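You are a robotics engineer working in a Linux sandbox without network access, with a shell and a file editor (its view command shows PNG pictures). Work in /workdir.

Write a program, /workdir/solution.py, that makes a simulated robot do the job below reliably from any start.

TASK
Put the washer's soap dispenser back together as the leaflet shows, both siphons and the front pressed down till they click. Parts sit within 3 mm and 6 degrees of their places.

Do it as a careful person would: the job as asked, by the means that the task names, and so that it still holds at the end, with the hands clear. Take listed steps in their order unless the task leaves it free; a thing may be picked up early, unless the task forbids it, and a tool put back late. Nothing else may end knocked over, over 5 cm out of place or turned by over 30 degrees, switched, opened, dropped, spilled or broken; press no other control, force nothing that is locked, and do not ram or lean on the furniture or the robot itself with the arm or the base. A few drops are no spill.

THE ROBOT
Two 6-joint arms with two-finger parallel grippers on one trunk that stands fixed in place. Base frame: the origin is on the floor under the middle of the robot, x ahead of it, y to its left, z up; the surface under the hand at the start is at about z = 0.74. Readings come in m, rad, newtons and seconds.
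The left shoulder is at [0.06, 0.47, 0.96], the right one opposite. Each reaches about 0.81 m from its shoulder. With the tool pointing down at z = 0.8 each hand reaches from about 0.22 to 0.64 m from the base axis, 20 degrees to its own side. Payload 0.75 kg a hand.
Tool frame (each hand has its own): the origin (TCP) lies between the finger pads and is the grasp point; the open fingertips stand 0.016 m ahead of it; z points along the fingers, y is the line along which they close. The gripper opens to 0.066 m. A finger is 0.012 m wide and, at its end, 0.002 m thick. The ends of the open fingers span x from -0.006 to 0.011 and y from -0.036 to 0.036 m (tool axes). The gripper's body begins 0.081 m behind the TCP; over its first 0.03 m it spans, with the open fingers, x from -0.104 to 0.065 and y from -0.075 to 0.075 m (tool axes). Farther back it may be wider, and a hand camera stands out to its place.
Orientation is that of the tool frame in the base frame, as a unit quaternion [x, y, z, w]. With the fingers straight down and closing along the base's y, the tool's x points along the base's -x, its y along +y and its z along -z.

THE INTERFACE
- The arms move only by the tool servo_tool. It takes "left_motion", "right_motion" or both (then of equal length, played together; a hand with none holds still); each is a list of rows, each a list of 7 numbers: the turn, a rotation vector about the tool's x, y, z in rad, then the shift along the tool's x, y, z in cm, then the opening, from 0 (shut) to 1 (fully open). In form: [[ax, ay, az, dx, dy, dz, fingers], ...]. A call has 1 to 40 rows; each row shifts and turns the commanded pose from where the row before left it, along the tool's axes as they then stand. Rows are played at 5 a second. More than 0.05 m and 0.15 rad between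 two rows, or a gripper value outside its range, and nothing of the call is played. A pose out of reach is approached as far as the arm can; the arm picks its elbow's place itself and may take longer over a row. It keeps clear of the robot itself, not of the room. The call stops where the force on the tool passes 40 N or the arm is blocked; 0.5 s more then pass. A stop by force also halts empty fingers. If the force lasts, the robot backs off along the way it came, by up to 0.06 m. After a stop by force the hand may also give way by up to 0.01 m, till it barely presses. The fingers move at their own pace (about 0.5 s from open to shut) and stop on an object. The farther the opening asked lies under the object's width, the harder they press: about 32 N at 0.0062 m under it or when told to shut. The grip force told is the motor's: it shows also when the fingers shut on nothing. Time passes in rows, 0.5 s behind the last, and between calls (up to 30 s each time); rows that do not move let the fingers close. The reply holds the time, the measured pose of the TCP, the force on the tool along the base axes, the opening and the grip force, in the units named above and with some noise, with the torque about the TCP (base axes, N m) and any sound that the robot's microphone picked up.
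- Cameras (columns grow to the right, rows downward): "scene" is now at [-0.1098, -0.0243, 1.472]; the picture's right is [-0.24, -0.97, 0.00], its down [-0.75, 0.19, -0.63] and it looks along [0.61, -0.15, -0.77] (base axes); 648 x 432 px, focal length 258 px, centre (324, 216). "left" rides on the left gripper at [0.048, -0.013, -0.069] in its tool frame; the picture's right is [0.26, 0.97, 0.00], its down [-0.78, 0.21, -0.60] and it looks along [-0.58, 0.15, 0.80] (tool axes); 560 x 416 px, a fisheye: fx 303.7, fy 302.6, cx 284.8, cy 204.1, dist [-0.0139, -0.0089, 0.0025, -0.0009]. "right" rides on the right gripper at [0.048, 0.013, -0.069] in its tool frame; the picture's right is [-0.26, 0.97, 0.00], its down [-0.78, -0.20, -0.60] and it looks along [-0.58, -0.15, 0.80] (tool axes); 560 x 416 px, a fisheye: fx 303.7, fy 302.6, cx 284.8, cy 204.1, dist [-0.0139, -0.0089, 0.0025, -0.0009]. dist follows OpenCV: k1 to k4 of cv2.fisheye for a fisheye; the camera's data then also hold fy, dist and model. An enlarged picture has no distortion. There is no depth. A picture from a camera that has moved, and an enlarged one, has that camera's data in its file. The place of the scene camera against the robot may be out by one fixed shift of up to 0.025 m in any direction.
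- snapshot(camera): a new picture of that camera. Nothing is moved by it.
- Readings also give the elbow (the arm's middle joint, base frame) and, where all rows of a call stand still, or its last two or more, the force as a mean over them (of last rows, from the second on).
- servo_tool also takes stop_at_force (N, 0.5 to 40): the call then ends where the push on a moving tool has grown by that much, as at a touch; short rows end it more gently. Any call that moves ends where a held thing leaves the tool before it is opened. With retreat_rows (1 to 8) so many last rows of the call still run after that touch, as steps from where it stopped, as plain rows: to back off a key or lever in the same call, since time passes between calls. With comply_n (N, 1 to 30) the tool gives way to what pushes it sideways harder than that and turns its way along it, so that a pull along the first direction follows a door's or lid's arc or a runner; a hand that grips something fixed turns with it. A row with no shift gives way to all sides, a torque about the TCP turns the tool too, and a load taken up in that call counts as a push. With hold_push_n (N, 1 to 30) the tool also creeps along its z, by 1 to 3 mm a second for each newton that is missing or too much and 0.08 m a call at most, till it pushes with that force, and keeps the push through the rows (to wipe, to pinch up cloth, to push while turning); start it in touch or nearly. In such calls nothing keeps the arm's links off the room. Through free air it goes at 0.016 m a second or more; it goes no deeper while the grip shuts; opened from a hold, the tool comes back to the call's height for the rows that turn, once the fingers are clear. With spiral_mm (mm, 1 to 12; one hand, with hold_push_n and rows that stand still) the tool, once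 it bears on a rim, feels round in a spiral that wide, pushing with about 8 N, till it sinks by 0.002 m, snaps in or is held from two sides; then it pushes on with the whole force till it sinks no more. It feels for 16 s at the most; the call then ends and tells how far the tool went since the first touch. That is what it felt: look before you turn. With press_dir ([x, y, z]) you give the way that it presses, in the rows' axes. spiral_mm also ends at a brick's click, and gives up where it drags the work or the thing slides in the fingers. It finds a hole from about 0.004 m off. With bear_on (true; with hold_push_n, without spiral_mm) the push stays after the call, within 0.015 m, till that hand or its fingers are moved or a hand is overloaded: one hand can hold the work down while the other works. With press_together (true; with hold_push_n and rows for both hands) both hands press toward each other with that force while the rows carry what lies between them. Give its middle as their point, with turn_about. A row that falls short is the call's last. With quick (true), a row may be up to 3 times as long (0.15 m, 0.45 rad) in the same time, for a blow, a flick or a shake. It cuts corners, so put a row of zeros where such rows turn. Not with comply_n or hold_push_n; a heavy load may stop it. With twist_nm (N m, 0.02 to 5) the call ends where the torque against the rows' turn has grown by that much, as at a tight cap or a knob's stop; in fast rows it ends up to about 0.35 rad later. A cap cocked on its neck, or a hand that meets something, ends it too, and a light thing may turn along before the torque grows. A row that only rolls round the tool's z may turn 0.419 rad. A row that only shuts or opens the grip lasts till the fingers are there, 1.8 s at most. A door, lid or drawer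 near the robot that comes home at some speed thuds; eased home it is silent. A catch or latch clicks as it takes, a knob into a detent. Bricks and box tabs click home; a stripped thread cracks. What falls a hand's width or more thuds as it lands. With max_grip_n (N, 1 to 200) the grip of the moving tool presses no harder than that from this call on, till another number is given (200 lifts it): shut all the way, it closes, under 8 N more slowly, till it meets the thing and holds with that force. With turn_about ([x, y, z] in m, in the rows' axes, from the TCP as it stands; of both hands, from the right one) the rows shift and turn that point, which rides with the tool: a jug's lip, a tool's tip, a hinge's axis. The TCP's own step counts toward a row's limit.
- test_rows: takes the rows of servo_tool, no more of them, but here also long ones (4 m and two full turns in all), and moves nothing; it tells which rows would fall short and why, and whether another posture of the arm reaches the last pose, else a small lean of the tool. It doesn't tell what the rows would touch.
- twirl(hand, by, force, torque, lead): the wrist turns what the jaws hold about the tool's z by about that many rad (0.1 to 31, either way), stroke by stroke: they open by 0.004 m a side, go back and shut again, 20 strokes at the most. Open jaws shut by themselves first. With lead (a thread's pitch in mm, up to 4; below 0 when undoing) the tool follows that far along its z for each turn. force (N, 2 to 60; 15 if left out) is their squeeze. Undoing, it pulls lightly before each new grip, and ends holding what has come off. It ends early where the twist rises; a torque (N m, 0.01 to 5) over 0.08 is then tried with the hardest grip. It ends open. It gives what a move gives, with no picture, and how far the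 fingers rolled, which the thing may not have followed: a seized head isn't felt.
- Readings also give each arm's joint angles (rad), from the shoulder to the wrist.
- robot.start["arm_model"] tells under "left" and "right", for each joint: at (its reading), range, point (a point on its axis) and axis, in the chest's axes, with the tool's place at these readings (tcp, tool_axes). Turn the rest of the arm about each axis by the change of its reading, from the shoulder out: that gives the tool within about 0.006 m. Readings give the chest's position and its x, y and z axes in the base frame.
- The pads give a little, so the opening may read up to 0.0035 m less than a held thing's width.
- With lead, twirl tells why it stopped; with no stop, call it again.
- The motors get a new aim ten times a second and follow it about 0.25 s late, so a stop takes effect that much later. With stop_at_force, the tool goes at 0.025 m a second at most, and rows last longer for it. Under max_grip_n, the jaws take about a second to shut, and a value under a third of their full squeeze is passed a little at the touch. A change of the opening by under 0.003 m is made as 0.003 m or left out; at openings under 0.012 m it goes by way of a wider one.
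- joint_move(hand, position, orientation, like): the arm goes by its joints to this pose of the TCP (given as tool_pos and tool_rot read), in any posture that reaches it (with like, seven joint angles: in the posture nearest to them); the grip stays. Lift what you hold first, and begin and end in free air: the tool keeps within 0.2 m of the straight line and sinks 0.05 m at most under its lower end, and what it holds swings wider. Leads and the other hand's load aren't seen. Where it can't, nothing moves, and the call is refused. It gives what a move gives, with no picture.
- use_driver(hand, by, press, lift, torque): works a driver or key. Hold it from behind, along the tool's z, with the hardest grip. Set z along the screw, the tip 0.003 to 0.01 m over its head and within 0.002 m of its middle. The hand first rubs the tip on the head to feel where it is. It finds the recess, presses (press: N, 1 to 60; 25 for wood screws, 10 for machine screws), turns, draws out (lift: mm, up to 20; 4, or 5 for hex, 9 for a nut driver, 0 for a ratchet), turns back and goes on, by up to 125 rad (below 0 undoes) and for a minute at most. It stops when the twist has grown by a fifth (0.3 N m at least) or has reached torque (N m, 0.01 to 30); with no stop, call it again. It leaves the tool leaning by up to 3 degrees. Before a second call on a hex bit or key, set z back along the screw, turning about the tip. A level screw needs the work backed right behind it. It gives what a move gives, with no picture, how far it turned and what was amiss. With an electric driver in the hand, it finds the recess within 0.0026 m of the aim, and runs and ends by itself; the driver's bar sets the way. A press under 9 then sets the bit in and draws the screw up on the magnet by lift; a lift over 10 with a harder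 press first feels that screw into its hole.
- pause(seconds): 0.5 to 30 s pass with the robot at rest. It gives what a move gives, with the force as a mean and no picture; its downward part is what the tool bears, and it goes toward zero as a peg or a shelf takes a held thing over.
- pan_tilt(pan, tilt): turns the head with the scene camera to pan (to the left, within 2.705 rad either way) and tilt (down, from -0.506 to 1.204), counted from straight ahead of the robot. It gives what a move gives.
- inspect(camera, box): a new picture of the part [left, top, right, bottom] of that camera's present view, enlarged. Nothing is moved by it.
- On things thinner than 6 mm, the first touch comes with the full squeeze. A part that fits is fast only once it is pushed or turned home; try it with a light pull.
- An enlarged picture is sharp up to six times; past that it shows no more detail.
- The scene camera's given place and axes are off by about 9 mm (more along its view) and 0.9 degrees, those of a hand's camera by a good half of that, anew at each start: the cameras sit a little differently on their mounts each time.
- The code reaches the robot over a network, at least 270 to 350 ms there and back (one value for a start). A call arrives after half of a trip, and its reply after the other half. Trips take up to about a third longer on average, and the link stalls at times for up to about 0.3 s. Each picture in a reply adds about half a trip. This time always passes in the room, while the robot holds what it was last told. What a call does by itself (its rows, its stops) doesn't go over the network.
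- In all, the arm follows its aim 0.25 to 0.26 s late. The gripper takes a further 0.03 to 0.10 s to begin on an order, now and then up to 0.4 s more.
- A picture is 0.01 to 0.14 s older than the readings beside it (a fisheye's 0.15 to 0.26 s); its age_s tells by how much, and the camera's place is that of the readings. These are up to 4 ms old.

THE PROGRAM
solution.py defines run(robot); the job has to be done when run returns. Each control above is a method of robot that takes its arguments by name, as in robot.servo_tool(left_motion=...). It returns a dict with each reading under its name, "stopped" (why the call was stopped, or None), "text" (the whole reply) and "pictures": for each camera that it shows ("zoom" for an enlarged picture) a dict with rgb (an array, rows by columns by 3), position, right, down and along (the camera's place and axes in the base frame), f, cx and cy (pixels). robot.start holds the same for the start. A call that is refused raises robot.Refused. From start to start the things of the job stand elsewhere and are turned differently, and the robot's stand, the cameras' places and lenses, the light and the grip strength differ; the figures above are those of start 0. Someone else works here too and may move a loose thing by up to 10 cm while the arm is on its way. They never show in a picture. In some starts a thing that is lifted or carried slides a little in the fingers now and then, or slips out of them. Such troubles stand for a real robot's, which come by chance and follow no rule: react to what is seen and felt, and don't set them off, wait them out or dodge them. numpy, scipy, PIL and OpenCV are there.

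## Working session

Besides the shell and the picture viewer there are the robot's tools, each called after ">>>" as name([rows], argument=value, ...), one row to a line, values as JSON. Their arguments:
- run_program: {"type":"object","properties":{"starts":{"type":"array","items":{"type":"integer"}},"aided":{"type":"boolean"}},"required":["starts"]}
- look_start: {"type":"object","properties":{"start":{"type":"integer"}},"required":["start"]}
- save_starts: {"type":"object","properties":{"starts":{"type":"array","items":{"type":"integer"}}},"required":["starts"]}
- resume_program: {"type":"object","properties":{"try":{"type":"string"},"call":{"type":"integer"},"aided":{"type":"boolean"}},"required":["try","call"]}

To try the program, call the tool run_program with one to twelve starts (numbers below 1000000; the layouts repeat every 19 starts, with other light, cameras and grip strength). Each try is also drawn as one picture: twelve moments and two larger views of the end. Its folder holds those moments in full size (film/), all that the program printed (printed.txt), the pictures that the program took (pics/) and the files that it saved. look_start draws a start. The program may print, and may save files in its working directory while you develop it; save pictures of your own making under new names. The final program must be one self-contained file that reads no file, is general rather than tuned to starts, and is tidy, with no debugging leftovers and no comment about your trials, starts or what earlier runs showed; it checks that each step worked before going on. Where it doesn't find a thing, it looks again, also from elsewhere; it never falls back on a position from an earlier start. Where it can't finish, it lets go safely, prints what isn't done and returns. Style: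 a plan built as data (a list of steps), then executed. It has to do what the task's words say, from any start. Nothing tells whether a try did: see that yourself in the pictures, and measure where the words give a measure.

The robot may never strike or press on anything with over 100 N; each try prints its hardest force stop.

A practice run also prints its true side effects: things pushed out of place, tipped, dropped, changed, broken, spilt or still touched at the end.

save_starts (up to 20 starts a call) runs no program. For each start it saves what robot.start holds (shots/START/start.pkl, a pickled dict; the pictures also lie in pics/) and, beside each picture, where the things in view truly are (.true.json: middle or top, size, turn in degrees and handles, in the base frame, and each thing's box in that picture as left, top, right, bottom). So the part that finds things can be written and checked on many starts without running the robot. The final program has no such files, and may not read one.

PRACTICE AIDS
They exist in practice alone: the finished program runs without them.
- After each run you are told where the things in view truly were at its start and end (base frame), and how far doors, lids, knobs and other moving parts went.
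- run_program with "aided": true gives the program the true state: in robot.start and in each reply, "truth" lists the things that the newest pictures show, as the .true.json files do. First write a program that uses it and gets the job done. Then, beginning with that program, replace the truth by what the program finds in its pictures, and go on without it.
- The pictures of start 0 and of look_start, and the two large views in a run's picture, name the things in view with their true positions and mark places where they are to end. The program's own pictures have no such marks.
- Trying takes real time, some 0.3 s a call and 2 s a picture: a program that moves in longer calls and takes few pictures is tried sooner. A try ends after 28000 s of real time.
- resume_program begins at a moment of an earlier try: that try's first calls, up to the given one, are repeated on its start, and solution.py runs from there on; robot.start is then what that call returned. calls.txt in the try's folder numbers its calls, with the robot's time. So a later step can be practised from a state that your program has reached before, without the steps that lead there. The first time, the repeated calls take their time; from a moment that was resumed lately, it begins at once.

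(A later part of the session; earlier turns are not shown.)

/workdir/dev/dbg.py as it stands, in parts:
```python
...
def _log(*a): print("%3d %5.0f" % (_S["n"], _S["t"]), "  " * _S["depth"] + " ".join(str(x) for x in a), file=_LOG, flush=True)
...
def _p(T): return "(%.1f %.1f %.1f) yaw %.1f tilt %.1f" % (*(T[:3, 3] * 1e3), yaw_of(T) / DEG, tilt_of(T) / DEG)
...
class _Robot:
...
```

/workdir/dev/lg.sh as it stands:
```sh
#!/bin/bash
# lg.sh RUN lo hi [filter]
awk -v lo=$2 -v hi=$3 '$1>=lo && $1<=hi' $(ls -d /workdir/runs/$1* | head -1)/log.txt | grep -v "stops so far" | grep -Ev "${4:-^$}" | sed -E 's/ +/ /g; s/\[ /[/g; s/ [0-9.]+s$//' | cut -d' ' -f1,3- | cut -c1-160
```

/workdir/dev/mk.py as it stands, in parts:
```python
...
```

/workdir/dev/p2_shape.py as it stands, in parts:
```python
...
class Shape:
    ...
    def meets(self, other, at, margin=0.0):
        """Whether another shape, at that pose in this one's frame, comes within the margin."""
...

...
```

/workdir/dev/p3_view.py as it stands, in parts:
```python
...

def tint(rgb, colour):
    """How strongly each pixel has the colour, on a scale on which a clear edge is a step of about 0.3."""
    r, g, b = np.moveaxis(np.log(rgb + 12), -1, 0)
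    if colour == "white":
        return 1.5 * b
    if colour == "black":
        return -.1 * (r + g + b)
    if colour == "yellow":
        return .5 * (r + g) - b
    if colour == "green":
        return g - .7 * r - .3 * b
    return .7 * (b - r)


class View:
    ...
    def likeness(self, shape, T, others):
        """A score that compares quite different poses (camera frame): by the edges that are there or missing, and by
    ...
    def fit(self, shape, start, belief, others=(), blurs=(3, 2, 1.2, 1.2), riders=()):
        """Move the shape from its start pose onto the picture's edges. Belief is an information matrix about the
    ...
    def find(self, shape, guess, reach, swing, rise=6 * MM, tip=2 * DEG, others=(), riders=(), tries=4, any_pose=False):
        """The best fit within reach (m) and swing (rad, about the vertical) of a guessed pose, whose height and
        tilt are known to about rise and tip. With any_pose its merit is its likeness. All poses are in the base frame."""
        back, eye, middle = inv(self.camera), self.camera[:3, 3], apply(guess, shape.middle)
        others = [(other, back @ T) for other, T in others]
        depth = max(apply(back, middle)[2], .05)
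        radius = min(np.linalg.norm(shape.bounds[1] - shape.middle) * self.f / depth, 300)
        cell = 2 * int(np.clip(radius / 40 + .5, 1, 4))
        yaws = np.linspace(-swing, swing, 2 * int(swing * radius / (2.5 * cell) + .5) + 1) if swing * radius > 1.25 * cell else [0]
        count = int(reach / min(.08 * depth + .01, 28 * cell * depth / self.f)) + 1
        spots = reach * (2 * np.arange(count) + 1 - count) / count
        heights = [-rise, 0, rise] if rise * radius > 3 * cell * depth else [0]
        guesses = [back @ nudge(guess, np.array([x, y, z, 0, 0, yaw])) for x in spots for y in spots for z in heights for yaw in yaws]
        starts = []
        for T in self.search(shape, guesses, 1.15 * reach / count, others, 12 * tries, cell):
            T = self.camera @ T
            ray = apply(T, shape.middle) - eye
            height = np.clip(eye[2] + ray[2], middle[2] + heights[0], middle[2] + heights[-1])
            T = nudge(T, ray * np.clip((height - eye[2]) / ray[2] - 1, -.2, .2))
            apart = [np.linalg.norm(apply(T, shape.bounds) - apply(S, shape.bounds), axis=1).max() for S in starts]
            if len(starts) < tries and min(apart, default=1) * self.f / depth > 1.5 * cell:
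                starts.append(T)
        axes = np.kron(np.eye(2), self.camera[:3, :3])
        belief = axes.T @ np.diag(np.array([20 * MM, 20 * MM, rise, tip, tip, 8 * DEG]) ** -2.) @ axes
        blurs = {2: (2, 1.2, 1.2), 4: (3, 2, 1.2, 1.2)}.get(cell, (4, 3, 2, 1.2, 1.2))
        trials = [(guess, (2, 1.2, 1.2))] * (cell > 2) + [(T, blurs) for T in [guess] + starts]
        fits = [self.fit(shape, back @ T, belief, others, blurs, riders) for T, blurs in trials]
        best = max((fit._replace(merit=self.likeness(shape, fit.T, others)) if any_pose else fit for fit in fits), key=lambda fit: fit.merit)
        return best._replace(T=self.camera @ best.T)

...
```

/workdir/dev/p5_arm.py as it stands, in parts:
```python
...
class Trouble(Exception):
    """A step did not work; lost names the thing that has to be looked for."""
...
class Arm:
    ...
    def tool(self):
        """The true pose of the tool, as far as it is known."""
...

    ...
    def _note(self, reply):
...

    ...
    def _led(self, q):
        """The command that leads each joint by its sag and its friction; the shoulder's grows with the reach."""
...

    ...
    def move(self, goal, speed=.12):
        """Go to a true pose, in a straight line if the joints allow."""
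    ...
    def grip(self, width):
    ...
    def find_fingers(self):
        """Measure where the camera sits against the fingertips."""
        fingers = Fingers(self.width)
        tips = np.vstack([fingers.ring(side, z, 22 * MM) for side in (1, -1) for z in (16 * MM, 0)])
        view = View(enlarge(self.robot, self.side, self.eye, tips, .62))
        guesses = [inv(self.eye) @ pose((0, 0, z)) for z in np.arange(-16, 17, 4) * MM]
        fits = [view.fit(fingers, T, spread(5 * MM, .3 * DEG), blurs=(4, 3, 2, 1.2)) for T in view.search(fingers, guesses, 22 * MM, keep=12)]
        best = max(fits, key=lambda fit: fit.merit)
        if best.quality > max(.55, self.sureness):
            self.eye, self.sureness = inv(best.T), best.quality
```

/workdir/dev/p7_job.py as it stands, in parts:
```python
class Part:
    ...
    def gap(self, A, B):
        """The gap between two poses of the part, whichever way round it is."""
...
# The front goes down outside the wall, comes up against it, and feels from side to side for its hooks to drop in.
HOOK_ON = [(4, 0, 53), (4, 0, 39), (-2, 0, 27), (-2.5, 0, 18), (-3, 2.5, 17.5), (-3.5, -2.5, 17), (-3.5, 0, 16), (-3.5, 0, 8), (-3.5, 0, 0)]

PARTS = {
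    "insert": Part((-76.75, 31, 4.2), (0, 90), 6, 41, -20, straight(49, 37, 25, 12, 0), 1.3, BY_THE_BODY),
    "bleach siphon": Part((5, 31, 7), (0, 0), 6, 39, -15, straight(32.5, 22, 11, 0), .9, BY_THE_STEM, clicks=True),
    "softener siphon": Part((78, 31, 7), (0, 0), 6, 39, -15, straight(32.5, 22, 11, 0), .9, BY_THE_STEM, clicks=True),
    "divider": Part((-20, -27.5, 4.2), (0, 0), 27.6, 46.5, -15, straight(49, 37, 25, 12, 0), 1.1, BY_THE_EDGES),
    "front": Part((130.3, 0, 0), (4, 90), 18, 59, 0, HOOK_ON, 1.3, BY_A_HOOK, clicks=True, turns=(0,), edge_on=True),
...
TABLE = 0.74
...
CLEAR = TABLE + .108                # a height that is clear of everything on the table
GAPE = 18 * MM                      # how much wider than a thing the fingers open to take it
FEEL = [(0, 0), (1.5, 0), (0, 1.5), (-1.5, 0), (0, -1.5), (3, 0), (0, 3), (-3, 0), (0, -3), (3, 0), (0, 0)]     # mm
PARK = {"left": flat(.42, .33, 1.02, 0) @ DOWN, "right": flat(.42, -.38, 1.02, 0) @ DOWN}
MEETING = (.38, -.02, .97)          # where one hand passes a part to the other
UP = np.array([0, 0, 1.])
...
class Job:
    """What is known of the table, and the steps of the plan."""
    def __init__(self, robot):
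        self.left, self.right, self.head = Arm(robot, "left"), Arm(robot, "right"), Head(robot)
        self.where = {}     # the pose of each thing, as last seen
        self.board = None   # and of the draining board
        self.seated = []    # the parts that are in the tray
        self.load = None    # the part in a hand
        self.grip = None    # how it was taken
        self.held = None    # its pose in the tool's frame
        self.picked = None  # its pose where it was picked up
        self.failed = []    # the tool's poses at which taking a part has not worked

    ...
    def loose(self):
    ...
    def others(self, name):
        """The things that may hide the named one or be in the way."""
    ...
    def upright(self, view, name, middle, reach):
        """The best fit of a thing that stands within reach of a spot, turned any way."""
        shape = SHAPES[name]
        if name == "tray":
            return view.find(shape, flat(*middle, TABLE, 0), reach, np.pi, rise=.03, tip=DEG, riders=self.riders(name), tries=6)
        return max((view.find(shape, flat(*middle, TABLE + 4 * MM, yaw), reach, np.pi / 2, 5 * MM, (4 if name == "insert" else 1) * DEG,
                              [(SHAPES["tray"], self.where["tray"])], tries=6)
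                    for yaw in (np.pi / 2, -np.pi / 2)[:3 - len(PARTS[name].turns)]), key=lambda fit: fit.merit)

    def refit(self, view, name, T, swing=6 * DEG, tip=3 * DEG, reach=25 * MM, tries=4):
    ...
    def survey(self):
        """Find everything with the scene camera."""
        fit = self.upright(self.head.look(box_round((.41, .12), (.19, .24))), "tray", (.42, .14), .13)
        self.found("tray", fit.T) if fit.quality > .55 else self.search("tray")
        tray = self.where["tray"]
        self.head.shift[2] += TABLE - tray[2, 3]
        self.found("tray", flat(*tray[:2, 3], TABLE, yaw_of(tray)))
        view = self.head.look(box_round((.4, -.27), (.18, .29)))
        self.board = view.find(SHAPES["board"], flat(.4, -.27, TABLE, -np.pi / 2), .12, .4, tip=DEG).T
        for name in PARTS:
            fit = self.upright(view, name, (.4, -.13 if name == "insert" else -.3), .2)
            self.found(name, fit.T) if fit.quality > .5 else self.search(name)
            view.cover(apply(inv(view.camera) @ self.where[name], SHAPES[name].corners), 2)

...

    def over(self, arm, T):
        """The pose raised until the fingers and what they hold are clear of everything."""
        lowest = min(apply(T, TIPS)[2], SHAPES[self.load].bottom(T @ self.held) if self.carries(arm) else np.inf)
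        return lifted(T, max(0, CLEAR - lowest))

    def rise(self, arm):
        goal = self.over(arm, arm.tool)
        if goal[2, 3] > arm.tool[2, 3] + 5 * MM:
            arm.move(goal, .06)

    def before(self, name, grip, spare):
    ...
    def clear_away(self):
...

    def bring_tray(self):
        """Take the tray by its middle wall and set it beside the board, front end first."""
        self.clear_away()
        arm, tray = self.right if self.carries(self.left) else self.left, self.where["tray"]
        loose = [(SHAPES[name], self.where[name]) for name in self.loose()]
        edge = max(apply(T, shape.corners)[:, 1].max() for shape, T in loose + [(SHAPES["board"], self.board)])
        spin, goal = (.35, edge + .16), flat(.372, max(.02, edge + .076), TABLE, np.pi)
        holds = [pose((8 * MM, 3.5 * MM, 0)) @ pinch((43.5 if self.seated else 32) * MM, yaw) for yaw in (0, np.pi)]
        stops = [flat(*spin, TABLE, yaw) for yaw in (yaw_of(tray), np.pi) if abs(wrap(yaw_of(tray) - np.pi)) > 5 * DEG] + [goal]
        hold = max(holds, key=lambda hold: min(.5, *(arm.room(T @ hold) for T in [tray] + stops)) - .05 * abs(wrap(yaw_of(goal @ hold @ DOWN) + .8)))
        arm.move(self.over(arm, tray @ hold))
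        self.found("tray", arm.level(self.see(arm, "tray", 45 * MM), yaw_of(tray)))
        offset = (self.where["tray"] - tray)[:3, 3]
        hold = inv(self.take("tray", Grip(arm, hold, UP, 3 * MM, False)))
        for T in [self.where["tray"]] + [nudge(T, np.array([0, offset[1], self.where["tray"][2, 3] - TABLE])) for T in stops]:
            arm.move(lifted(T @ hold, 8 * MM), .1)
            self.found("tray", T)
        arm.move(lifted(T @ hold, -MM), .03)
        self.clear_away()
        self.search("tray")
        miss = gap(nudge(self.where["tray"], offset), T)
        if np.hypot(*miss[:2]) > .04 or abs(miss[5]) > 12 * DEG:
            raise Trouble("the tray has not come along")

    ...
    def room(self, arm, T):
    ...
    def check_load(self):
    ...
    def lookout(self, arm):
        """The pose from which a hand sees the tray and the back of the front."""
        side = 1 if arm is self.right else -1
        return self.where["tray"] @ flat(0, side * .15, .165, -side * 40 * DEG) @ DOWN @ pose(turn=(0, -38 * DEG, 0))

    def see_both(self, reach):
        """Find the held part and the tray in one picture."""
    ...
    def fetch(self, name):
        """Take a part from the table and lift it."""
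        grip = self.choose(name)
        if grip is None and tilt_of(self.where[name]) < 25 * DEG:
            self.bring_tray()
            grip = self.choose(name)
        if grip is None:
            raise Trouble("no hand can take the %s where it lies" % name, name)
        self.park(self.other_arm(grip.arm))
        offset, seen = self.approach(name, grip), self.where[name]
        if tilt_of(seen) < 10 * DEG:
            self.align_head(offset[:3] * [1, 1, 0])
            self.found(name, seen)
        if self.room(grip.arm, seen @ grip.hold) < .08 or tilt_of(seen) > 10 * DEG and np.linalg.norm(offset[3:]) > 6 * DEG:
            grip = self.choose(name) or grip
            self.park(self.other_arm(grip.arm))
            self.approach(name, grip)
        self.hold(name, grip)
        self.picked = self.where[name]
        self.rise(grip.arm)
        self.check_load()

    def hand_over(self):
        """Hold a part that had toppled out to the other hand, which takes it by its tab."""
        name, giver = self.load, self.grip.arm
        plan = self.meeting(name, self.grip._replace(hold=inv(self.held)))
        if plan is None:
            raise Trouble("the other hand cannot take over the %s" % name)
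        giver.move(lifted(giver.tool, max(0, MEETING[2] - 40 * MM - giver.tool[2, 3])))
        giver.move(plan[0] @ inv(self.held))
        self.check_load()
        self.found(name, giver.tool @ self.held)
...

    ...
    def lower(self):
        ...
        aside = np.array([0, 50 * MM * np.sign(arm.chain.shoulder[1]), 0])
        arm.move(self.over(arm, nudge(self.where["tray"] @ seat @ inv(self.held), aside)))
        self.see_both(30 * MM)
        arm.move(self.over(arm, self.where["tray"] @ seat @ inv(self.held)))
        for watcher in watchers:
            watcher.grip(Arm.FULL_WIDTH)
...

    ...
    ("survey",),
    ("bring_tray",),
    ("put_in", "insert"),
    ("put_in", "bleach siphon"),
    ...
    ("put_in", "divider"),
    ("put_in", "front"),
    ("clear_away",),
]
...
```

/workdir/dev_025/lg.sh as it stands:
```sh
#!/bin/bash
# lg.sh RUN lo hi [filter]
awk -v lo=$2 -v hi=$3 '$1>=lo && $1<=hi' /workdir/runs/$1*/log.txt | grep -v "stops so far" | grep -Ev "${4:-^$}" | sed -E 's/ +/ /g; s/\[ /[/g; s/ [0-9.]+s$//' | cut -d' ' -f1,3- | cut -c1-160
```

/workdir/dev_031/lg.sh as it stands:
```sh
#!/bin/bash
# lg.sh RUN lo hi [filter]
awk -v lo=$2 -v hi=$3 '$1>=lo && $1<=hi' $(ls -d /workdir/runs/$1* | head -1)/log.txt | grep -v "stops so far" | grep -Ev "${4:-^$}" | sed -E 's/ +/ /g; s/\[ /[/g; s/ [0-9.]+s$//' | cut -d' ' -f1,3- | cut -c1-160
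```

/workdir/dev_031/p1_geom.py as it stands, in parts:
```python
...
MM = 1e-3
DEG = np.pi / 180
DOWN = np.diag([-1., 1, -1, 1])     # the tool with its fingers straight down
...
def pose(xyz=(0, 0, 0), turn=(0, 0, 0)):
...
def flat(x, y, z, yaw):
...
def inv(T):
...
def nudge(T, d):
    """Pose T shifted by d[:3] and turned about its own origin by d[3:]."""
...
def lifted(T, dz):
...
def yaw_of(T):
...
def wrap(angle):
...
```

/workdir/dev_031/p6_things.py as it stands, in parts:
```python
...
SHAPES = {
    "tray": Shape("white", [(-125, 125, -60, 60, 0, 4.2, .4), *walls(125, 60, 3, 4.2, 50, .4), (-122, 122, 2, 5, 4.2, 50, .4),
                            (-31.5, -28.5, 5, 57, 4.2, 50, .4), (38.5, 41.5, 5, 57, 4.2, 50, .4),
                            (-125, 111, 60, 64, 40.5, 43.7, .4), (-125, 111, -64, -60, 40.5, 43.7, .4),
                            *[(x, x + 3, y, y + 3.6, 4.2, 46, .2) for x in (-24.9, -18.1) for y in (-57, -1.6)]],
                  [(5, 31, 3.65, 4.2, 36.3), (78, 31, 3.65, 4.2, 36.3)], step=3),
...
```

View /tmp/a.jpg

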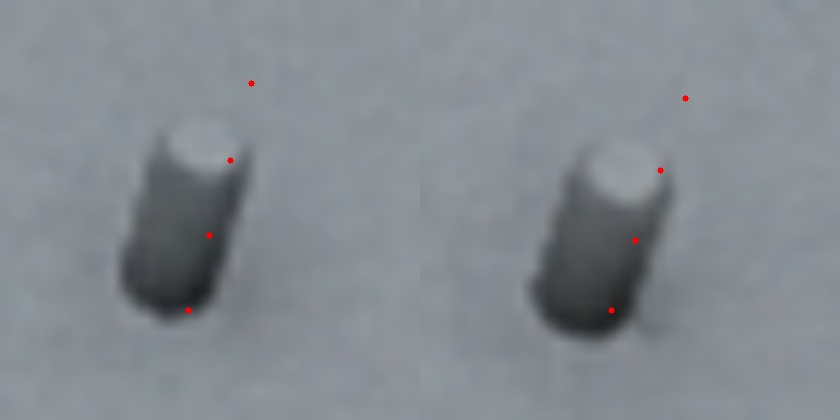

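```bash
cd /workdir/dev; cp -r /workdir/dev /workdir/dev_034; python3 - <<'E'
def sub(f,a,b):
    s=open(f).read(); assert s.count(a)==1,(f,a,s.count(a)); open(f,'w').write(s.replace(a,b))
J='p7_job.py'
sub(J,'''GAPE = 18 * MM ''','''LOW = TABLE + .048                  # and one that is clear of the empty board's pegs
GAPE = 18 * MM ''')
sub(J,'''MEETING = (.38''','''# How the tray stands by the board: where its front end points, and how far its middle is from the board's edge.
# End on, the front is put on in the middle of the table and not at its edge.
STANDS = {"alongside": (np.pi, .076), "end on": (-np.pi / 2, .175)}
MEETING = (.38''')
sub(J,'''        self.seated = []    # the parts that are in the tray
''','''        self.stand = None   # how the tray is to stand
        self.seated = []    # the parts that are in the tray
''')
sub(J,'''        self.board = view.find(SHAPES["board"], flat(.4, -.27, TABLE, -np.pi / 2), .12, .4, tip=DEG).T
''','''        board = view.find(SHAPES["board"], flat(.4, -.27, TABLE, -np.pi / 2), .12, .4, tip=DEG).T
        self.board = surest(view.find(SHAPES["board"], board @ pose((x, 0, 0)), .03, .02, tip=DEG) for x in (-.06, 0, .06)).T
''')
sub(J,'''        return max((view.find(shape, flat(*middle, TABLE + 4 * MM, yaw), reach, np.pi / 2, 5 * MM, (4 if name == "insert" else 1) * DEG,
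                              [(SHAPES["tray"], self.where["tray"])], tries=6)
                    for yaw in (np.pi / 2, -np.pi / 2)[:3 - len(PARTS[name].turns)]), key=lambda fit: fit.merit)
''','''        return surest(view.find(shape, flat(*middle, TABLE + 4 * MM, yaw), reach, np.pi / 2, 5 * MM, (4 if name == "insert" else 1) * DEG,
                                [(SHAPES["tray"], self.where["tray"])], tries=6)
                      for yaw in (np.pi / 2, -np.pi / 2)[:3 - len(PARTS[name].turns)])
''')
sub('p3_view.py','''def tint(rgb, colour):''','''def surest(fits):
    return max(fits, key=lambda fit: fit.merit)


def tint(rgb, colour):''')
sub('p3_view.py','''        best = max((fit._replace(merit=self.likeness(shape, fit.T, others)) if any_pose else fit for fit in fits), key=lambda fit: fit.merit)
''','''        best = surest(fit._replace(merit=self.likeness(shape, fit.T, others)) if any_pose else fit for fit in fits)
''')
sub('p5_arm.py','''        best = max(fits, key=lambda fit: fit.merit)
''','''        best = surest(fits)
''')
sub(J,'''    def over(self, arm, T):
        """The pose raised until the fingers and what they hold are clear of everything."""''','''    def over(self, arm, T, height=CLEAR):
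        """The pose raised until the fingers and what they hold are at that height or above it."""''')
sub(J,'''max(0, CLEAR - lowest))''','''max(0, height - lowest))''')
sub(J,'''    def rise(self, arm):
        goal = self.over(arm, arm.tool)
        if goal[2, 3] > arm.tool[2, 3] + 5 * MM:
            arm.move(goal, .06)
''','''    def rise(self, arm, height=CLEAR):
        goal = self.over(arm, arm.tool, height)
        if goal[2, 3] > arm.tool[2, 3] + 5 * MM:
            arm.move(goal, .06)

    def carry(self, T):
        """Bring the part in the hand to above a pose: low and slowly where the way is free, or else over everything."""
        arm, goal = self.grip.arm, T @ inv(self.held)
        start, end = self.over(arm, arm.tool, LOW), self.over(arm, goal, LOW)
        way = [nudge(start, s * gap(start, end)) @ self.held for s in np.linspace(0, 1, 30)]
        blocked = any(other.meets(SHAPES[self.load], inv(at) @ here, 10 * MM) for other, at in self.others(self.load) for here in way)
        height, speed = (CLEAR, .12) if blocked else (LOW, .06)
        self.rise(arm, height)
        arm.move(self.over(arm, goal, height), speed)
''')
sub(J,'''    def bring_tray(self):
        """Take the tray by its middle wall and set it beside the board, front end first."""
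        self.clear_away()
''','''    def bring_tray(self, stand=None):
        """Take the tray by its middle wall and set it beside the board."""
        self.stand = stand or self.stand
        heading, distance = STANDS[self.stand]
        self.clear_away()
''')
sub(J,'''flat(.372, max(.02, edge + .076), TABLE, np.pi)''','''flat(.372, max(.02, edge + distance), TABLE, heading)''')
sub(J,'''for yaw in (yaw_of(tray), np.pi) if abs(wrap(yaw_of(tray) - np.pi)) > 5 * DEG]''','''for yaw in (yaw_of(tray), heading) if abs(wrap(yaw_of(tray) - heading)) > 5 * DEG]''')
sub(J,'''        side = 1 if arm is self.right else -1
        return self.where["tray"] @ flat(0, side * .15, .165, -side * 40 * DEG) @ DOWN @ pose(turn=(0, -38 * DEG, 0))
''','''        seat, squint = self.where["tray"] @ PARTS["front"].seat, (10 if arm is self.right else -10) * DEG
        return max((seat @ flat(0, 0, .165, bearing * DEG) @ flat(-.2, 0, 0, squint) @ DOWN @ pose(turn=(0, -38 * DEG, 0))
                    for bearing in (25, -25, 70, -70)), key=lambda T: min(arm.room(T), .2))
''')
sub(J,'''        """Take a part from the table and lift it."""''','''        """Take hold of a part on the table."""''')
sub(J,'''        self.picked = self.where[name]
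        self.rise(grip.arm)
        self.check_load()
''','''        self.picked = self.where[name]
''')
sub(J,'''        giver.move(lifted(giver.tool, max(0, MEETING[2] - 40 * MM - giver.tool[2, 3])))
''','''        giver.move(lifted(giver.tool, max(0, MEETING[2] - 40 * MM - giver.tool[2, 3])), .08)
''')
sub(J,'''        arm.move(self.over(arm, nudge(self.where["tray"] @ seat @ inv(self.held), aside)))
        self.see_both(30 * MM)
        arm.move(self.over(arm, self.where["tray"] @ seat @ inv(self.held)))
''','''        self.carry(nudge(self.where["tray"] @ seat, aside))
        self.see_both(30 * MM)
        self.carry(self.where["tray"] @ pose(PARTS[name].way[0]) @ seat)
''')
sub(J,'''    ("bring_tray",),
''','''    ("bring_tray", "alongside"),
''')
sub(J,'''    ("put_in", "front"),
''','''    ("bring_tray", "end on"),
    ("put_in", "front"),
''')
sub('p6_things.py','''HOOK_ON = [(4, 0, 53), (4, 0, 39), (-2, 0, 27),''','''HOOK_ON = [(14, 0, 42), (4, 0, 37), (-2, 0, 27),''')
E
sed -n '/def lower/,/def off_seat/p' p7_job.py
```

```text
    def lower(self):
        """Carry the part to the tray and let it down into its seat."""
        arm, name = self.grip.arm, self.load
        watchers = [self.other_arm(arm)] * PARTS[name].edge_on
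        if min([self.seat_for(name, arm, inv(self.held))[0]] + [watcher.room(self.lookout(watcher)) for watcher in watchers]) < 0:
            self.bring_tray()
        seat = self.seat_for(name, arm, inv(self.held))[1]
        aside = np.array([0, 50 * MM * np.sign(arm.chain.shoulder[1]), 0])
        self.carry(nudge(self.where["tray"] @ seat, aside))
        self.see_both(30 * MM)
        self.carry(self.where["tray"] @ pose(PARTS[name].way[0]) @ seat)
        for watcher in watchers:
            watcher.grip(Arm.FULL_WIDTH)
            watcher.move(self.lookout(watcher))
        for x, y in np.array(FEEL[:5]) * MM:
            too_low, top = self.line_up(pose((x, y, 0)) @ seat), arm.tool[2, 3]
            if self.let_down(too_low):
                return self.check_load()
            arm.shift([0, 0, top + 10 * MM - arm.goal_pose[2, 3]])
            self.see_both(12 * MM)
        raise Trouble("the %s does not go into its seat" % name)

    def off_seat(self, name):Traceback (most recent call last):
  File "<stdin>", line 99, in <module>
  File "<stdin>", line 2, in sub
AssertionError: ('p6_things.py', 'HOOK_ON = [(4, 0, 53), (4, 0, 39), (-2, 0, 27),', 0)
```

```bash
cd /workdir/dev; python3 - <<'E'
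def sub(f,a,b):
    s=open(f).read(); assert s.count(a)==1,(f,a,s.count(a)); open(f,'w').write(s.replace(a,b))
J='p7_job.py'
sub(J,'''HOOK_ON = [(4, 0, 53), (4, 0, 39), (-2, 0, 27),''','''HOOK_ON = [(14, 0, 42), (4, 0, 37), (-2, 0, 27),''')
sub(J,'''        """Bring the part in the hand to above a pose: low and slowly where the way is free, or else over everything."""''',
'''        """Bring the part in the hand to above a pose: low and slowly if the board is empty and the way free, or else high."""''')
sub(J,'''        height, speed = (CLEAR, .12) if blocked else (LOW, .06)''','''        height, speed = (CLEAR, .12) if blocked or self.loose() else (LOW, .06)''')
E
cat > x_slip.py <<'E'
_TRUE = {"insert": "prewash insert", "divider": "soap divider", "front": "dispenser front"}
_D = dict(left=None, count={}, rng=None)
def _truth(self, name):
    truth = self.left.robot._r.snapshot(camera="scene").get("truth"); _S["n"] += 1
    if truth:
        truth = truth["things"] if isinstance(truth, dict) else truth
        for t in truth:
            if t["name"] == _TRUE.get(name, name): _log("TRUTH", name, np.array(t["centre"]) * 1e3, t["yaw"], t.get("tilt"))
_hold = Job.hold
def _holdw(self, name, grip):
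    _hold(self, name, grip)
    _D["rng"] = _D["rng"] or np.random.default_rng(int(abs(self.where["tray"][1, 3]) * 1e7) + _SEED)
    _D["left"] = None
    if name[:3] in _WHICH and grip.by_tab and _D["count"].get(name, 0) < _TIMES:
        _D["count"][name] = _D["count"].get(name, 0) + 1
        _D["left"] = int(_D["rng"].uniform(*_ROWS)); _log("WILL DROP at row", _D["left"])
Job.hold = _holdw
_getattr = _Robot.__getattr__
def _ga(self, name):
    call = _getattr(self, name)
    def slipping(**k):
        job = _S["job"]
        if _D["left"] is None or not job.load or job.grip.arm.side + "_motion" not in k: return call(**k)
        key = job.grip.arm.side + "_motion"; rows = k[key]
        if len(rows) <= _D["left"]: _D["left"] -= len(rows); return call(**k)
        n, _D["left"] = _D["left"], None
        wide = (job.grip.thick + .0035) / .066
        rows = [r if i < n else r[:6] + [wide] for i, r in enumerate(rows[:n + 4])][-38:] + [[0] * 6 + [wide]] * 2
        r = dict(call(**{key: rows})); _log("DROPPED", job.load, _p(job.grip.arm.tool @ job.held)); arm = job.grip.arm
        arm._note(r); arm.goal = arm.q; arm.aim = arm._led(arm.q)
        raise Trouble("dropped")
    return slipping if name == "servo_tool" else call
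_Robot.__getattr__ = _ga
_search = Job.search
def _searchw(self, name):
    try: _search(self, name)
    finally:
        if name != "tray": _log("SEARCHED", _p(self.where[name] @ pose(SHAPES[name].middle))); _truth(self, name)
Job.search = _searchw
_WHICH, _TIMES, _ROWS, _SEED = "fro", 4, (8, 130), 0
TRIES = 9
E
python3 mk.py +slip; grep -n "def recover" -A16 p7_job.py
```

```text
356:    def recover(self, trouble):
357-        """Back off after a trouble, and find again what has gone."""
358-        lost = [trouble.lost]
359-        if self.load:
360-            arm, name = self.grip.arm, self.load
361-            arm.grip(0)
362-            if arm.clicked and PARTS[name].clicks:
363-                self.load = None
364-                self.seated.append(name)
365-            elif arm.width < 2 * MM:
366-                self.where[name], self.load, lost = arm.tool @ self.held, None, lost + [name]
367-        self.clear_away()
368-        for name in ["tray"] + self.loose():
369-            if name in lost:
370-                self.search(name)
371-
372-    # ---- the tray
```

>>> run_program(starts=[31,32,36,37], aided=true)

```text
start 31: the program ran to its end; ended at 762 s after 285 calls; force stops 0; side effects: none; picture: runs/035_start31/film.png
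truly, at the start (base frame, m): soap dispenser middle [0.395, 0.151, 0.765], turned -103.0 degrees; soap divider middle [0.345, -0.298, 0.778], turned -90.0 degrees; prewash insert middle [0.342, -0.036, 0.775], turned 10.0 degrees; bleach siphon middle [0.301, -0.225, 0.774], turned -90.0 degrees; softener siphon middle [0.389, -0.225, 0.774], turned -90.0 degrees; dispenser front middle [0.345, -0.372, 0.786], turned -90.0 degrees; draining board middle [0.345, -0.24, 0.752], turned -90.0 degrees; dispenser leaflet middle [0.663, 0.019, 0.873], turned -98.0 degrees; teal t-shirt middle [0.53, 0.533, 0.781], its own corners (two of the hem, then the upper outer ends) [[0.594, 0.533, 0.746], [0.533, 0.53, 0.746], [0.495, 0.627, 0.746], [0.58, 0.452, 0.746]], the middle of its top edge [0.455, 0.562, 0.751], 18% lying open; washing tub middle [0.615, 0.54, 0.777], turned 0.0 degrees
truly, at the end (base frame, m): soap dispenser middle [0.376, 0.123, 0.765], turned -91.0 degrees; soap divider middle [0.349, 0.144, 0.776], turned 89.0 degrees; prewash insert middle [0.407, 0.2, 0.776], turned 90.0 degrees; bleach siphon middle [0.407, 0.118, 0.775], turned 90.0 degrees; softener siphon middle [0.406, 0.045, 0.775], turned -90.0 degrees; dispenser front middle [0.359, -0.252, 0.771], turned 90.0 degrees; bottom letter boxes door middle [0.447, -0.606, 1.07], turned to 0.0 degrees (shut 0.0, open 105.0); network plug middle [0.466, -0.438, 0.746], turned 90.0 degrees; network plug middle [0.466, -0.482, 0.746], turned 90.0 degrees; third letter boxes door middle [0.447, -0.606, 1.21], turned to 0.0 degrees (shut 0.0, open 105.0); power plug middle [0.468, -0.538, 0.745], turned 90.0 degrees; draining board middle [0.344, -0.24, 0.752], turned -90.0 degrees; blue network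 lead middle [0.598, -0.46, 0.743]; power plug middle [0.468, -0.582, 0.745], turned 90.0 degrees; teal t-shirt middle [0.53, 0.533, 0.781], its own corners (two of the hem, then the upper outer ends) [[0.594, 0.533, 0.746], [0.533, 0.53, 0.746], [0.495, 0.627, 0.746], [0.58, 0.452, 0.746]], the middle of its top edge [0.455, 0.562, 0.751], 18% lying open; black power lead middle [0.598, -0.56, 0.742]
truly, parts that move: bottom letter boxes door turns from 0 (shut) to 105 (open) degrees: 0 at the start, 0 to 0 on the way, 0 at the end; third letter boxes door turns from 0 (shut) to 105 (open) degrees: 0 at the start, 0 to 0 on the way, 0 at the end
Trouble: dropped
Trouble: no hand can take the front where it lies
Trouble: no hand can take the front where it lies
Trouble: no hand can take the front where it lies
Trouble: no hand can take the front where it lies
Trouble: no hand can take the front where it lies
Trouble: no hand can take the front where it lies
Trouble: no hand can take the front where it lies
Trouble: no hand can take the front where it lies
Not done: put_in front; clear_away

start 32: the program ran to its end; ended at 743 s after 286 calls; force stops 0; side effects: none; picture: runs/035_start32/film.png
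truly, at the start (base frame, m): soap dispenser middle [0.441, 0.12, 0.765], turned -104.0 degrees; soap divider middle [0.421, -0.276, 0.778], turned -92.0 degrees; prewash insert middle [0.368, -0.113, 0.778], turned 161.0 degrees; bleach siphon middle [0.379, -0.202, 0.774], turned -92.0 degrees; softener siphon middle [0.467, -0.205, 0.774], turned -92.0 degrees; dispenser front middle [0.418, -0.351, 0.786], turned -92.0 degrees; draining board middle [0.422, -0.218, 0.752], turned -92.0 degrees
truly, at the end (base frame, m): soap dispenser middle [0.369, 0.14, 0.765], turned -92.0 degrees; soap divider middle [0.343, 0.161, 0.776], turned 87.0 degrees; prewash insert middle [0.404, 0.214, 0.776], turned 88.0 degrees; bleach siphon middle [0.4, 0.133, 0.775], turned 87.0 degrees; softener siphon middle [0.397, 0.06, 0.775], turned -92.0 degrees; dispenser front middle [0.397, -0.249, 0.761], turned 88.0 degrees; bottom letter boxes door middle [0.547, -0.606, 1.07], turned to 0.0 degrees (shut 0.0, open 105.0); network plug middle [0.566, -0.438, 0.746], turned 90.0 degrees; draining board middle [0.422, -0.218, 0.752], turned -92.0 degrees; third letter boxes door middle [0.547, -0.606, 1.21], turned to 0.0 degrees (shut 0.0, open 105.0); network plug middle [0.566, -0.482, 0.746], turned 90.0 degrees; power plug middle [0.568, -0.538, 0.745], turned 90.0 degrees; power plug middle [0.568, -0.582, 0.745], turned 90.0 degrees; teal t-shirt middle [0.63, 0.533, 0.781], its own corners (two of the hem, then the upper outer ends) [[0.694, 0.533, 0.746], [0.633, 0.53, 0.746], [0.595, 0.627, 0.746], [0.68, 0.452, 0.746]], the middle of its top edge [0.555, 0.562, 0.751], 18% lying open; blue network lead middle [0.698, -0.46, 0.743]; black power lead middle [0.698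, -0.56, 0.742]
truly, parts that move: bottom letter boxes door turns from 0 (shut) to 105 (open) degrees: 0 at the start, 0 to 0 on the way, 0 at the end; third letter boxes door turns from 0 (shut) to 105 (open) degrees: 0 at the start, 0 to 0 on the way, 0 at the end
Trouble: dropped
Trouble: no hand can take the front where it lies
Trouble: no hand can take the front where it lies
Trouble: no hand can take the front where it lies
Trouble: no hand can take the front where it lies
Trouble: no hand can take the front where it lies
Trouble: no hand can take the front where it lies
Trouble: no hand can take the front where it lies
Trouble: no hand can take the front where it lies
Not done: put_in front; clear_away

start 36: the program ran to its end; ended at 999 s after 375 calls; force stops 0; side effects: none; picture: runs/035_start36/film.png
truly, at the start (base frame, m): soap dispenser middle [0.39, 0.171, 0.765], turned -125.0 degrees; soap divider middle [0.345, -0.298, 0.778], turned -90.0 degrees; prewash insert middle [0.376, -0.131, 0.778], turned 17.0 degrees; bleach siphon middle [0.301, -0.225, 0.774], turned -90.0 degrees; softener siphon middle [0.389, -0.225, 0.774], turned -90.0 degrees; dispenser front middle [0.345, -0.372, 0.786], turned -90.0 degrees; draining board middle [0.345, -0.24, 0.752], turned -90.0 degrees; network plug middle [0.466, -0.438, 0.746], turned 90.0 degrees; network plug middle [0.466, -0.482, 0.746], turned 90.0 degrees
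truly, at the end (base frame, m): soap dispenser middle [0.375, 0.117, 0.765], turned -91.0 degrees; soap divider middle [0.349, 0.138, 0.776], turned 89.0 degrees; prewash insert middle [0.409, 0.194, 0.776], turned 89.0 degrees; bleach siphon middle [0.406, 0.112, 0.775], turned 88.0 degrees; softener siphon middle [0.405, 0.039, 0.775], turned 89.0 degrees; dispenser front middle [0.373, -0.014, 0.78], turned -91.0 degrees; bottom letter boxes door middle [0.447, -0.606, 1.07], turned to 0.0 degrees (shut 0.0, open 105.0); network plug middle [0.466, -0.438, 0.746], turned 90.0 degrees; network plug middle [0.466, -0.482, 0.746], turned 90.0 degrees; third letter boxes door middle [0.447, -0.606, 1.21], turned to 0.0 degrees (shut 0.0, open 105.0); draining board middle [0.344, -0.24, 0.752], turned -90.0 degrees; power plug middle [0.468, -0.538, 0.745], turned 90.0 degrees; teal t-shirt middle [0.53, 0.533, 0.781], its own corners (two of the hem, then the upper outer ends) [[0.594, 0.533, 0.746], [0.533, 0.53, 0.746], [0.495, 0.627, 0.746], [0.58, 0.452, 0.746]], the middle of its top edge [0.455, 0.562, 0.751], 18% lying open; blue network lead middle [0.598, -0.46, 0.743]; power plug middle [0.468, -0.582, 0.745], turned 90.0 degrees; black power lead middle [0.598, -0.56, 0.742]
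truly, parts that move: bottom letter boxes door turns from 0 (shut) to 105 (open) degrees: 0 at the start, 0 to 0 on the way, 0 at the end; third letter boxes door turns from 0 (shut) to 105 (open) degrees: 0 at the start, 0 to 0 on the way, 0 at the end
Trouble: the left hand was stopped: stopped in row 31 (left hand): the held thing left the tool; the commanded pose is now the measured one
Trouble: the tray is not where it was
Trouble: dropped
Trouble: dropped
The dispenser is put together.

start 37: the program ran to its end; ended at 723 s after 267 calls; force stops 0; side effects: none; picture: runs/035_start37/film.png
truly, at the start (base frame, m): soap dispenser middle [0.421, 0.132, 0.765], turned 42.0 degrees; soap divider middle [0.417, -0.331, 0.778], turned -88.0 degrees; prewash insert middle [0.374, -0.158, 0.778], turned -2.0 degrees; bleach siphon middle [0.392, -0.251, 0.774], turned -76.0 degrees; softener siphon middle [0.458, -0.256, 0.774], turned -88.0 degrees; dispenser front middle [0.42, -0.405, 0.786], turned -88.0 degrees; draining board middle [0.415, -0.273, 0.752], turned -88.0 degrees
truly, at the end (base frame, m): soap dispenser middle [0.382, 0.085, 0.765], turned -87.0 degrees; soap divider middle [0.354, 0.103, 0.776], turned 93.0 degrees; prewash insert middle [0.408, 0.165, 0.776], turned -87.0 degrees; bleach siphon middle [0.413, 0.082, 0.775], turned -87.0 degrees; softener siphon middle [0.417, 0.009, 0.775], turned -88.0 degrees; dispenser front middle [0.389, -0.046, 0.78], turned -87.0 degrees; draining board middle [0.415, -0.273, 0.752], turned -88.0 degrees; bottom letter boxes door middle [0.547, -0.656, 1.07], turned to 0.0 degrees (shut 0.0, open 105.0); network plug middle [0.566, -0.488, 0.746], turned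 90.0 degrees; network plug middle [0.566, -0.532, 0.746], turned 90.0 degrees; teal t-shirt middle [0.629, 0.483, 0.781], its own corners (two of the hem, then the upper outer ends) [[0.694, 0.483, 0.746], [0.633, 0.481, 0.746], [0.595, 0.577, 0.746], [0.68, 0.402, 0.746]], the middle of its top edge [0.554, 0.512, 0.751], 18% lying open; third letter boxes door middle [0.547, -0.656, 1.21], turned to 0.0 degrees (shut 0.0, open 105.0); power plug middle [0.568, -0.588, 0.745], turned 90.0 degrees; power plug middle [0.568, -0.632, 0.745], turned 90.0 degrees; blue network lead middle [0.698, -0.51, 0.743]; washing tub middle [0.715, 0.49, 0.777], turned 0.0 degrees
truly, parts that move: bottom letter boxes door turns from 0 (shut) to 105 (open) degrees: 0 at the start, 0 to 0 on the way, 0 at the end; third letter boxes door turns from 0 (shut) to 105 (open) degrees: 0 at the start, 0 to 0 on the way, 0 at the end; second letter boxes door turns from 0 (shut) to 105 (open) degrees: 0 at the start, 0 to 0 on the way, 0 at the end
Trouble: dropped
The dispenser is put together.
```

```bash
cd /workdir; for r in runs/035*; do echo "## $r"; awk '/end on/{on=1} on' $r/log.txt | grep -E "DROP|SEARCHED|TRUTH|TROUBLE|choose|hand_over|press |Error|see_both|line_up|grip 0.0" | sed -E 's/^ *//; s/ +/ /g' | cut -d' ' -f1,3- | awk '{k=$0; sub(/^[0-9]+ /,"",k); if(!(k in s)) print; s[k]=1}' | cut -c1-120 | head -32; done; dev/lg.sh 035_start36 170 215 "grip|scan" | cut -c1-130
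```

```text
## runs/035_start31
211 grip 0.0 -> 2.7
220 choose right tab True thick 18.0 hold [ 4. 3.5 75. ] tool (337.8 -375.3 816.9) yaw -0.6 tilt 0.2
232 grip 0.0 -> 17.3
232 WILL DROP at row 33
234 DROPPED front (346.1 -369.5 790.6) yaw -89.1 tilt 3.5
234 !! TROUBLE dropped
235 grip 0.0 -> 0.0
242 SEARCHED (362.1 -240.3 760.0) yaw 77.9 tilt 104.2
243 TRUTH front [ 359. -252. 771.] 90.0 103
243 choose None
243 !! TROUBLE no hand can take the front where it lies
248 SEARCHED (361.7 -240.6 760.2) yaw 78.0 tilt 104.2
254 SEARCHED (362.0 -240.6 760.2) yaw 78.0 tilt 104.1
260 SEARCHED (361.9 -240.5 759.7) yaw 78.1 tilt 104.0
266 SEARCHED (362.2 -240.6 759.9) yaw 78.0 tilt 103.9
272 SEARCHED (362.0 -240.7 760.1) yaw 77.7 tilt 104.2
278 SEARCHED (362.1 -240.6 759.8) yaw 77.6 tilt 104.0
284 SEARCHED (361.8 -240.6 760.0) yaw 77.8 tilt 103.9
## runs/035_start32
214 grip 0.0 -> 2.5
223 choose right tab True thick 18.0 hold [ 4. 3.5 75. ] tool (417.3 -354.1 819.5) yaw -1.8 tilt 0.3
233 grip 0.0 -> 17.4
233 WILL DROP at row 22
235 DROPPED front (418.0 -350.0 787.4) yaw -89.6 tilt 1.1
235 !! TROUBLE dropped
236 grip 0.0 -> 0.0
243 SEARCHED (399.2 -248.0 758.2) yaw -91.7 tilt 99.6
244 TRUTH front [ 397. -249. 761.] 88.0 101
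244 choose None
244 !! TROUBLE no hand can take the front where it lies
249 SEARCHED (398.7 -248.3 758.7) yaw 90.3 tilt 79.2
255 SEARCHED (398.9 -248.1 758.3) yaw 90.2 tilt 80.2
261 SEARCHED (399.2 -248.3 758.2) yaw 90.3 tilt 80.3
267 SEARCHED (399.1 -248.4 758.4) yaw -91.5 tilt 100.0
273 SEARCHED (398.8 -248.3 758.7) yaw 90.1 tilt 79.3
279 SEARCHED (399.1 -248.1 758.0) yaw 90.1 tilt 80.5
285 SEARCHED (399.3 -248.3 758.0) yaw -91.6 tilt 99.5
## runs/035_start36
207 grip 0.0 -> 2.6
210 !! TROUBLE the left hand was stopped: stopped in row 31 (left hand): the held thing left the tool; the commanded pos
224 !! TROUBLE the tray is not where it was
245 choose right tab True thick 18.0 hold [ 4. 3.5 75. ] tool (344.0 -378.6 818.5) yaw -0.4 tilt 0.3
255 grip 0.0 -> 17.4
255 WILL DROP at row 9
257 DROPPED front (342.2 -371.6 787.4) yaw -85.3 tilt 0.9
257 !! TROUBLE dropped
258 grip 0.0 -> 0.0
265 SEARCHED (345.5 -375.3 783.5) yaw -85.8 tilt 0.5
266 TRUTH front [ 347. -373. 786.] -90.0 0
266 choose right tab True thick 18.0 hold [ 4. 3.5 75. ] tool (349.3 -379.3 818.5) yaw 4.2 tilt 0.5
276 WILL DROP at row 126
280 see_both off seat [58.3 2.2 50.2] mm [ 0.5 -2.1 -4.6] deg pads [ 4. -0.4 66.7] mm 
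288 see_both off seat [15.6 -3.1 54.5] mm [-0.7 -0.2 0.5] deg pads [ 3.9 -0. 66.9] mm 
293 see_both off seat [13.2 -0.1 41.4] mm [-0. 0.1 -0.3] deg pads [ 4.1 -0.3 67. ] mm 
293 line_up 9 calls
295 DROPPED front (367.5 -21.2 772.5) yaw -87.3 tilt 0.2
303 see_both off seat [52.6 -0. 51.6] mm [-0.4 -0.2 0.2] deg pads [ 4.1 -0.3 67. ] mm 
310 see_both off seat [ 15.6 -11.4 35.1] mm [-10.8 -0.2 0.6] deg pads [ 3.8 -8.7 84.3] mm 
313 see_both off seat [14.5 -0. 40.4] mm [ 0.4 0.7 -0.2] deg pads [ 4.1 -8.3 84.9] mm 
313 line_up 6 calls
332 see_both off seat [ 0. -6.6 49.5] mm [-2.2 0.5 -0.3] deg pads [ 3.9 -8.4 83.5] mm 
335 see_both off seat [14.7 -1.7 53.7] mm [-0.1 0.4 0.1] deg pads [ 3.9 -8.1 84.4] mm 
339 see_both off seat [16.1 0.5 43. ] mm [ 0.2 -0.2 -0.1] deg pads [ 3.9 -8.1 84.2] mm 
339 line_up 7 calls
370 press clicked True after 11
## runs/035_start37
180 grip 0.0 -> 2.5
189 choose right tab True thick 18.0 hold [ 4. 3.5 75. ] tool (423.1 -414.1 819.7) yaw 2.9 tilt 0.6
202 grip 0.0 -> 17.3
202 WILL DROP at row 114
206 see_both off seat [52.2 -9.1 49.4] mm [ 1.6 -0.2 1. ] deg pads [ 4. -0.4 66.1] mm 
214 see_both off seat [15.1 0.8 52.4] mm [-0.2 -0.7 0. ] deg pads [ 3.9 -0.8 66.1] mm 
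217 see_both off seat [14.7 -0.5 42.6] mm [-0.2 0. -0. ] deg pads [ 3.9 -0.9 66.1] mm 
217 line_up 7 calls
220 DROPPED front (388.7 -54.5 762.9) yaw -88.4 tilt 0.6
220 !! TROUBLE dropped
228 see_both off seat [52.8 -3.6 51.3] mm [ 0.1 -0.2 0. ] deg pads [ 3.9 -0.9 66.1] mm 
236 see_both off seat [12.5 5.9 50.3] mm [9.6 0.1 0.4] deg pads [ 3.9 4.8 69.3] mm 
241 see_both off seat [13.7 1.2 42.7] mm [ 0.3 -0. 0. ] deg pads [ 3.9 5.2 69.7] mm 
241 line_up 9 calls
262 press clicked True after 7
171 settle x4 bend 0.71 miss [-0.5 -0.3 -0.1] mm [0.2 -0.2 0.2] deg
172 fit divider q0.75 first 0.75 d [-0. -0. 0.1] mm [0. -0. -0.1] deg
172 find tray q0.64 m8.9 (372.0 29.1 740.0) yaw -176.8 tilt 0.2 d [-0.1 -0.3 0.3] mm [0.1 0.1 0.1] deg
172 see_both off seat [0.1 -0.5 48.9] mm [-0.1 0.3 0.1] deg pads [0.2 -0.4 68.6] mm 
172 line_up 8 calls
173 shift [0. 0. -11.9] short [-0. 1. -0.4] F [2.3 3.6 1.2]
174 shift [0. 0. -12.] short [0.3 1.4 1.8] F [-4.5 -7.7 1.8]
175 shift [0. 0. -13.] short [0.2 1.7 0.7] F [-1.5 -5.6 3. ]
176 shift [0. 0. -12.] short [-0.1 0.5 -1.3] F [0.3 1.5 3.4]
177 _bear 4 N: (387.6 56.3 820.1) yaw 1.9 tilt 24.8 F [-1.3 -5.5 5.5] clicks 0 w 26.8
178 _bear 0 N: (387.5 56.4 820.0) yaw 2.1 tilt 24.9 F [5.5 13.7 0.1] clicks 0 w 26.8
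178 press clicked False after 2
180 move (387.9 56.2 864.0) yaw 1.8 tilt 25.0 bend 0.73 miss [-0.1 -0.2 3. ] mm [0.4 -0.2 -0.3] deg
181 find tray q0.65 m11.1 (369.3 28.4 739.8) yaw -176.9 tilt 0.3 d [-2.7 -0.7 -0.2] mm [0. 0.1 -0.1] deg
181 level bias [1.8 1.7 -0. ]
182 find divider q0.74 m5.9 (387.9 56.2 743.3) yaw -177.4 tilt 0.1 d [-3.1 -1.4 -2. ] mm [-0.3 0.3 -0.5] deg
182 off_seat divider [-0.1 -0.1 -0.8] mm [-0. -0.1 -0.5] deg
182 == bring_tray end on
183 move (420.0 -380.0 1020.0) yaw 0.0 tilt 0.0 bend 1.66 miss [0.3 1.6 2.7] mm [0.9 -0.3 0. ] deg
185 move (358.1 23.7 864.0) yaw -176.9 tilt 0.0 bend 1.08 miss [0. -0.3 -0.8] mm [0.6 -0.2 0.6] deg
186 find tray q0.57 m8.9 (364.7 27.5 741.1) yaw 178.3 tilt 0.1 d [-4.7 -0.3 1.3] mm [-0.1 0. -4.7] deg
186 level bias [1.6 -2.4 4.6]
191 settle x4 bend 1.17 miss [0.4 -0.2 0.7] mm [-0.1 -0.2 -0. ] deg
192 find tray q0.53 m7.3 (365.3 29.0 741.1) yaw -176.5 tilt 0.2 d [0.8 0.9 -0. ] mm [0.1 0.2 0.4] deg
192 find tray q0.53 m7.3 (365.3 29.0 741.1) yaw -176.5 tilt 0.2 d [0.8 0.9 -0. ] mm [0.1 0.2 0.4] deg
197 settle x5 bend 1.17 miss [-0.8 -0.1 -0.2] mm [-0.2 -0.1 0. ] deg
198 find tray q0.54 m7.4 (365.1 28.9 741.1) yaw -176.4 tilt 0.3 d [-0.2 -0.1 -0. ] mm [-0. 0.1 0.1] deg
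198 find tray q0.54 m7.4 (365.1 28.9 741.1) yaw -176.4 tilt 0.3 d [-0.2 -0.1 -0. ] mm [-0. 0.1 0.1] deg
201 settle x3 bend 1.15 miss [0. -0.7 0.4] mm [0.1 0.1 0.1] deg
202 find tray q0.53 m7.6 (364.8 28.7 741.2) yaw -176.4 tilt 0.3 d [-0.3 -0.2 0.1] mm [-0.1 0. 0. ] deg
202 find tray q0.53 m7.6 (364.8 28.7 741.2) yaw -176.4 tilt 0.3 d [-0.3 -0.2 0.1] mm [-0.1 0. 0. ] deg
203 settle x1 bend 1.16 miss [-0.3 0.4 -0.1] mm [0.2 -0.1 0.1] deg
204 find tray q0.55 m7.9 (365.4 28.9 741.3) yaw -176.4 tilt 0.2 d [0.6 0.2 0.1] mm [0.3 -0.4 0. ] deg
204 find tray q0.55 m8.0 (365.4 28.9 741.3) yaw -176.4 tilt 0.2 d [0.6 0.2 0. ] mm [0.3 -0.4 0. ] deg
205 shift [0. 0. -11.9] short [-0.4 0.8 -1.6] F [0.7 -1.9 7.5]
206 find tray q0.52 m7.1 (365.4 28.8 741.0) yaw -176.3 tilt 0.2 d [-0. -0.1 -0.3] mm [-0.1 -0.1 0.1] deg
206 find tray q0.51 m7.4 (365.2 28.9 741.0) yaw -176.4 tilt 0.3 d [-0.3 -0. -0.3] mm [-0. 0.2 0. ] deg
208 move (353.0 22.7 810.4) yaw -176.5 tilt 0.2 bend 1.16 miss [-0.1 2.6 -6.8] mm [0.5 0.4 -0. ] deg
209 move (337.6 93.8 810.4) yaw -177.1 tilt 0.4 bend 1.57 miss [-3. 1.9 -3.7] mm [0.3 0.4 0.2] deg
210 > stopped in row 31 (left hand): the held thing left the tool; the commanded pose is now the measured one
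210 !! TROUBLE the left hand was stopped: stopped in row 31 (left hand): the held thing left the tool; the commanded pose is now t
210 == recover
212 move (352.8 86.8 864.0) yaw -90.5 tilt 0.1 bend 1.43 miss [-0.5 0.8 -2.3] mm [0.1 0.3 0. ] deg
213 move (420.0 330.0 1020.0) yaw 0.0 tilt 0.0 bend 1.57 miss [-1.5 -0.2 -1.3] mm [-0.6 0.4 -0.2] deg
213 == bring_tray end on
215 move (338.7 95.5 864.0) yaw -176.9 tilt 0.0 bend 1.52 miss [1.2 1.6 -2.9] mm [-0. 0.2 0.4] deg
```

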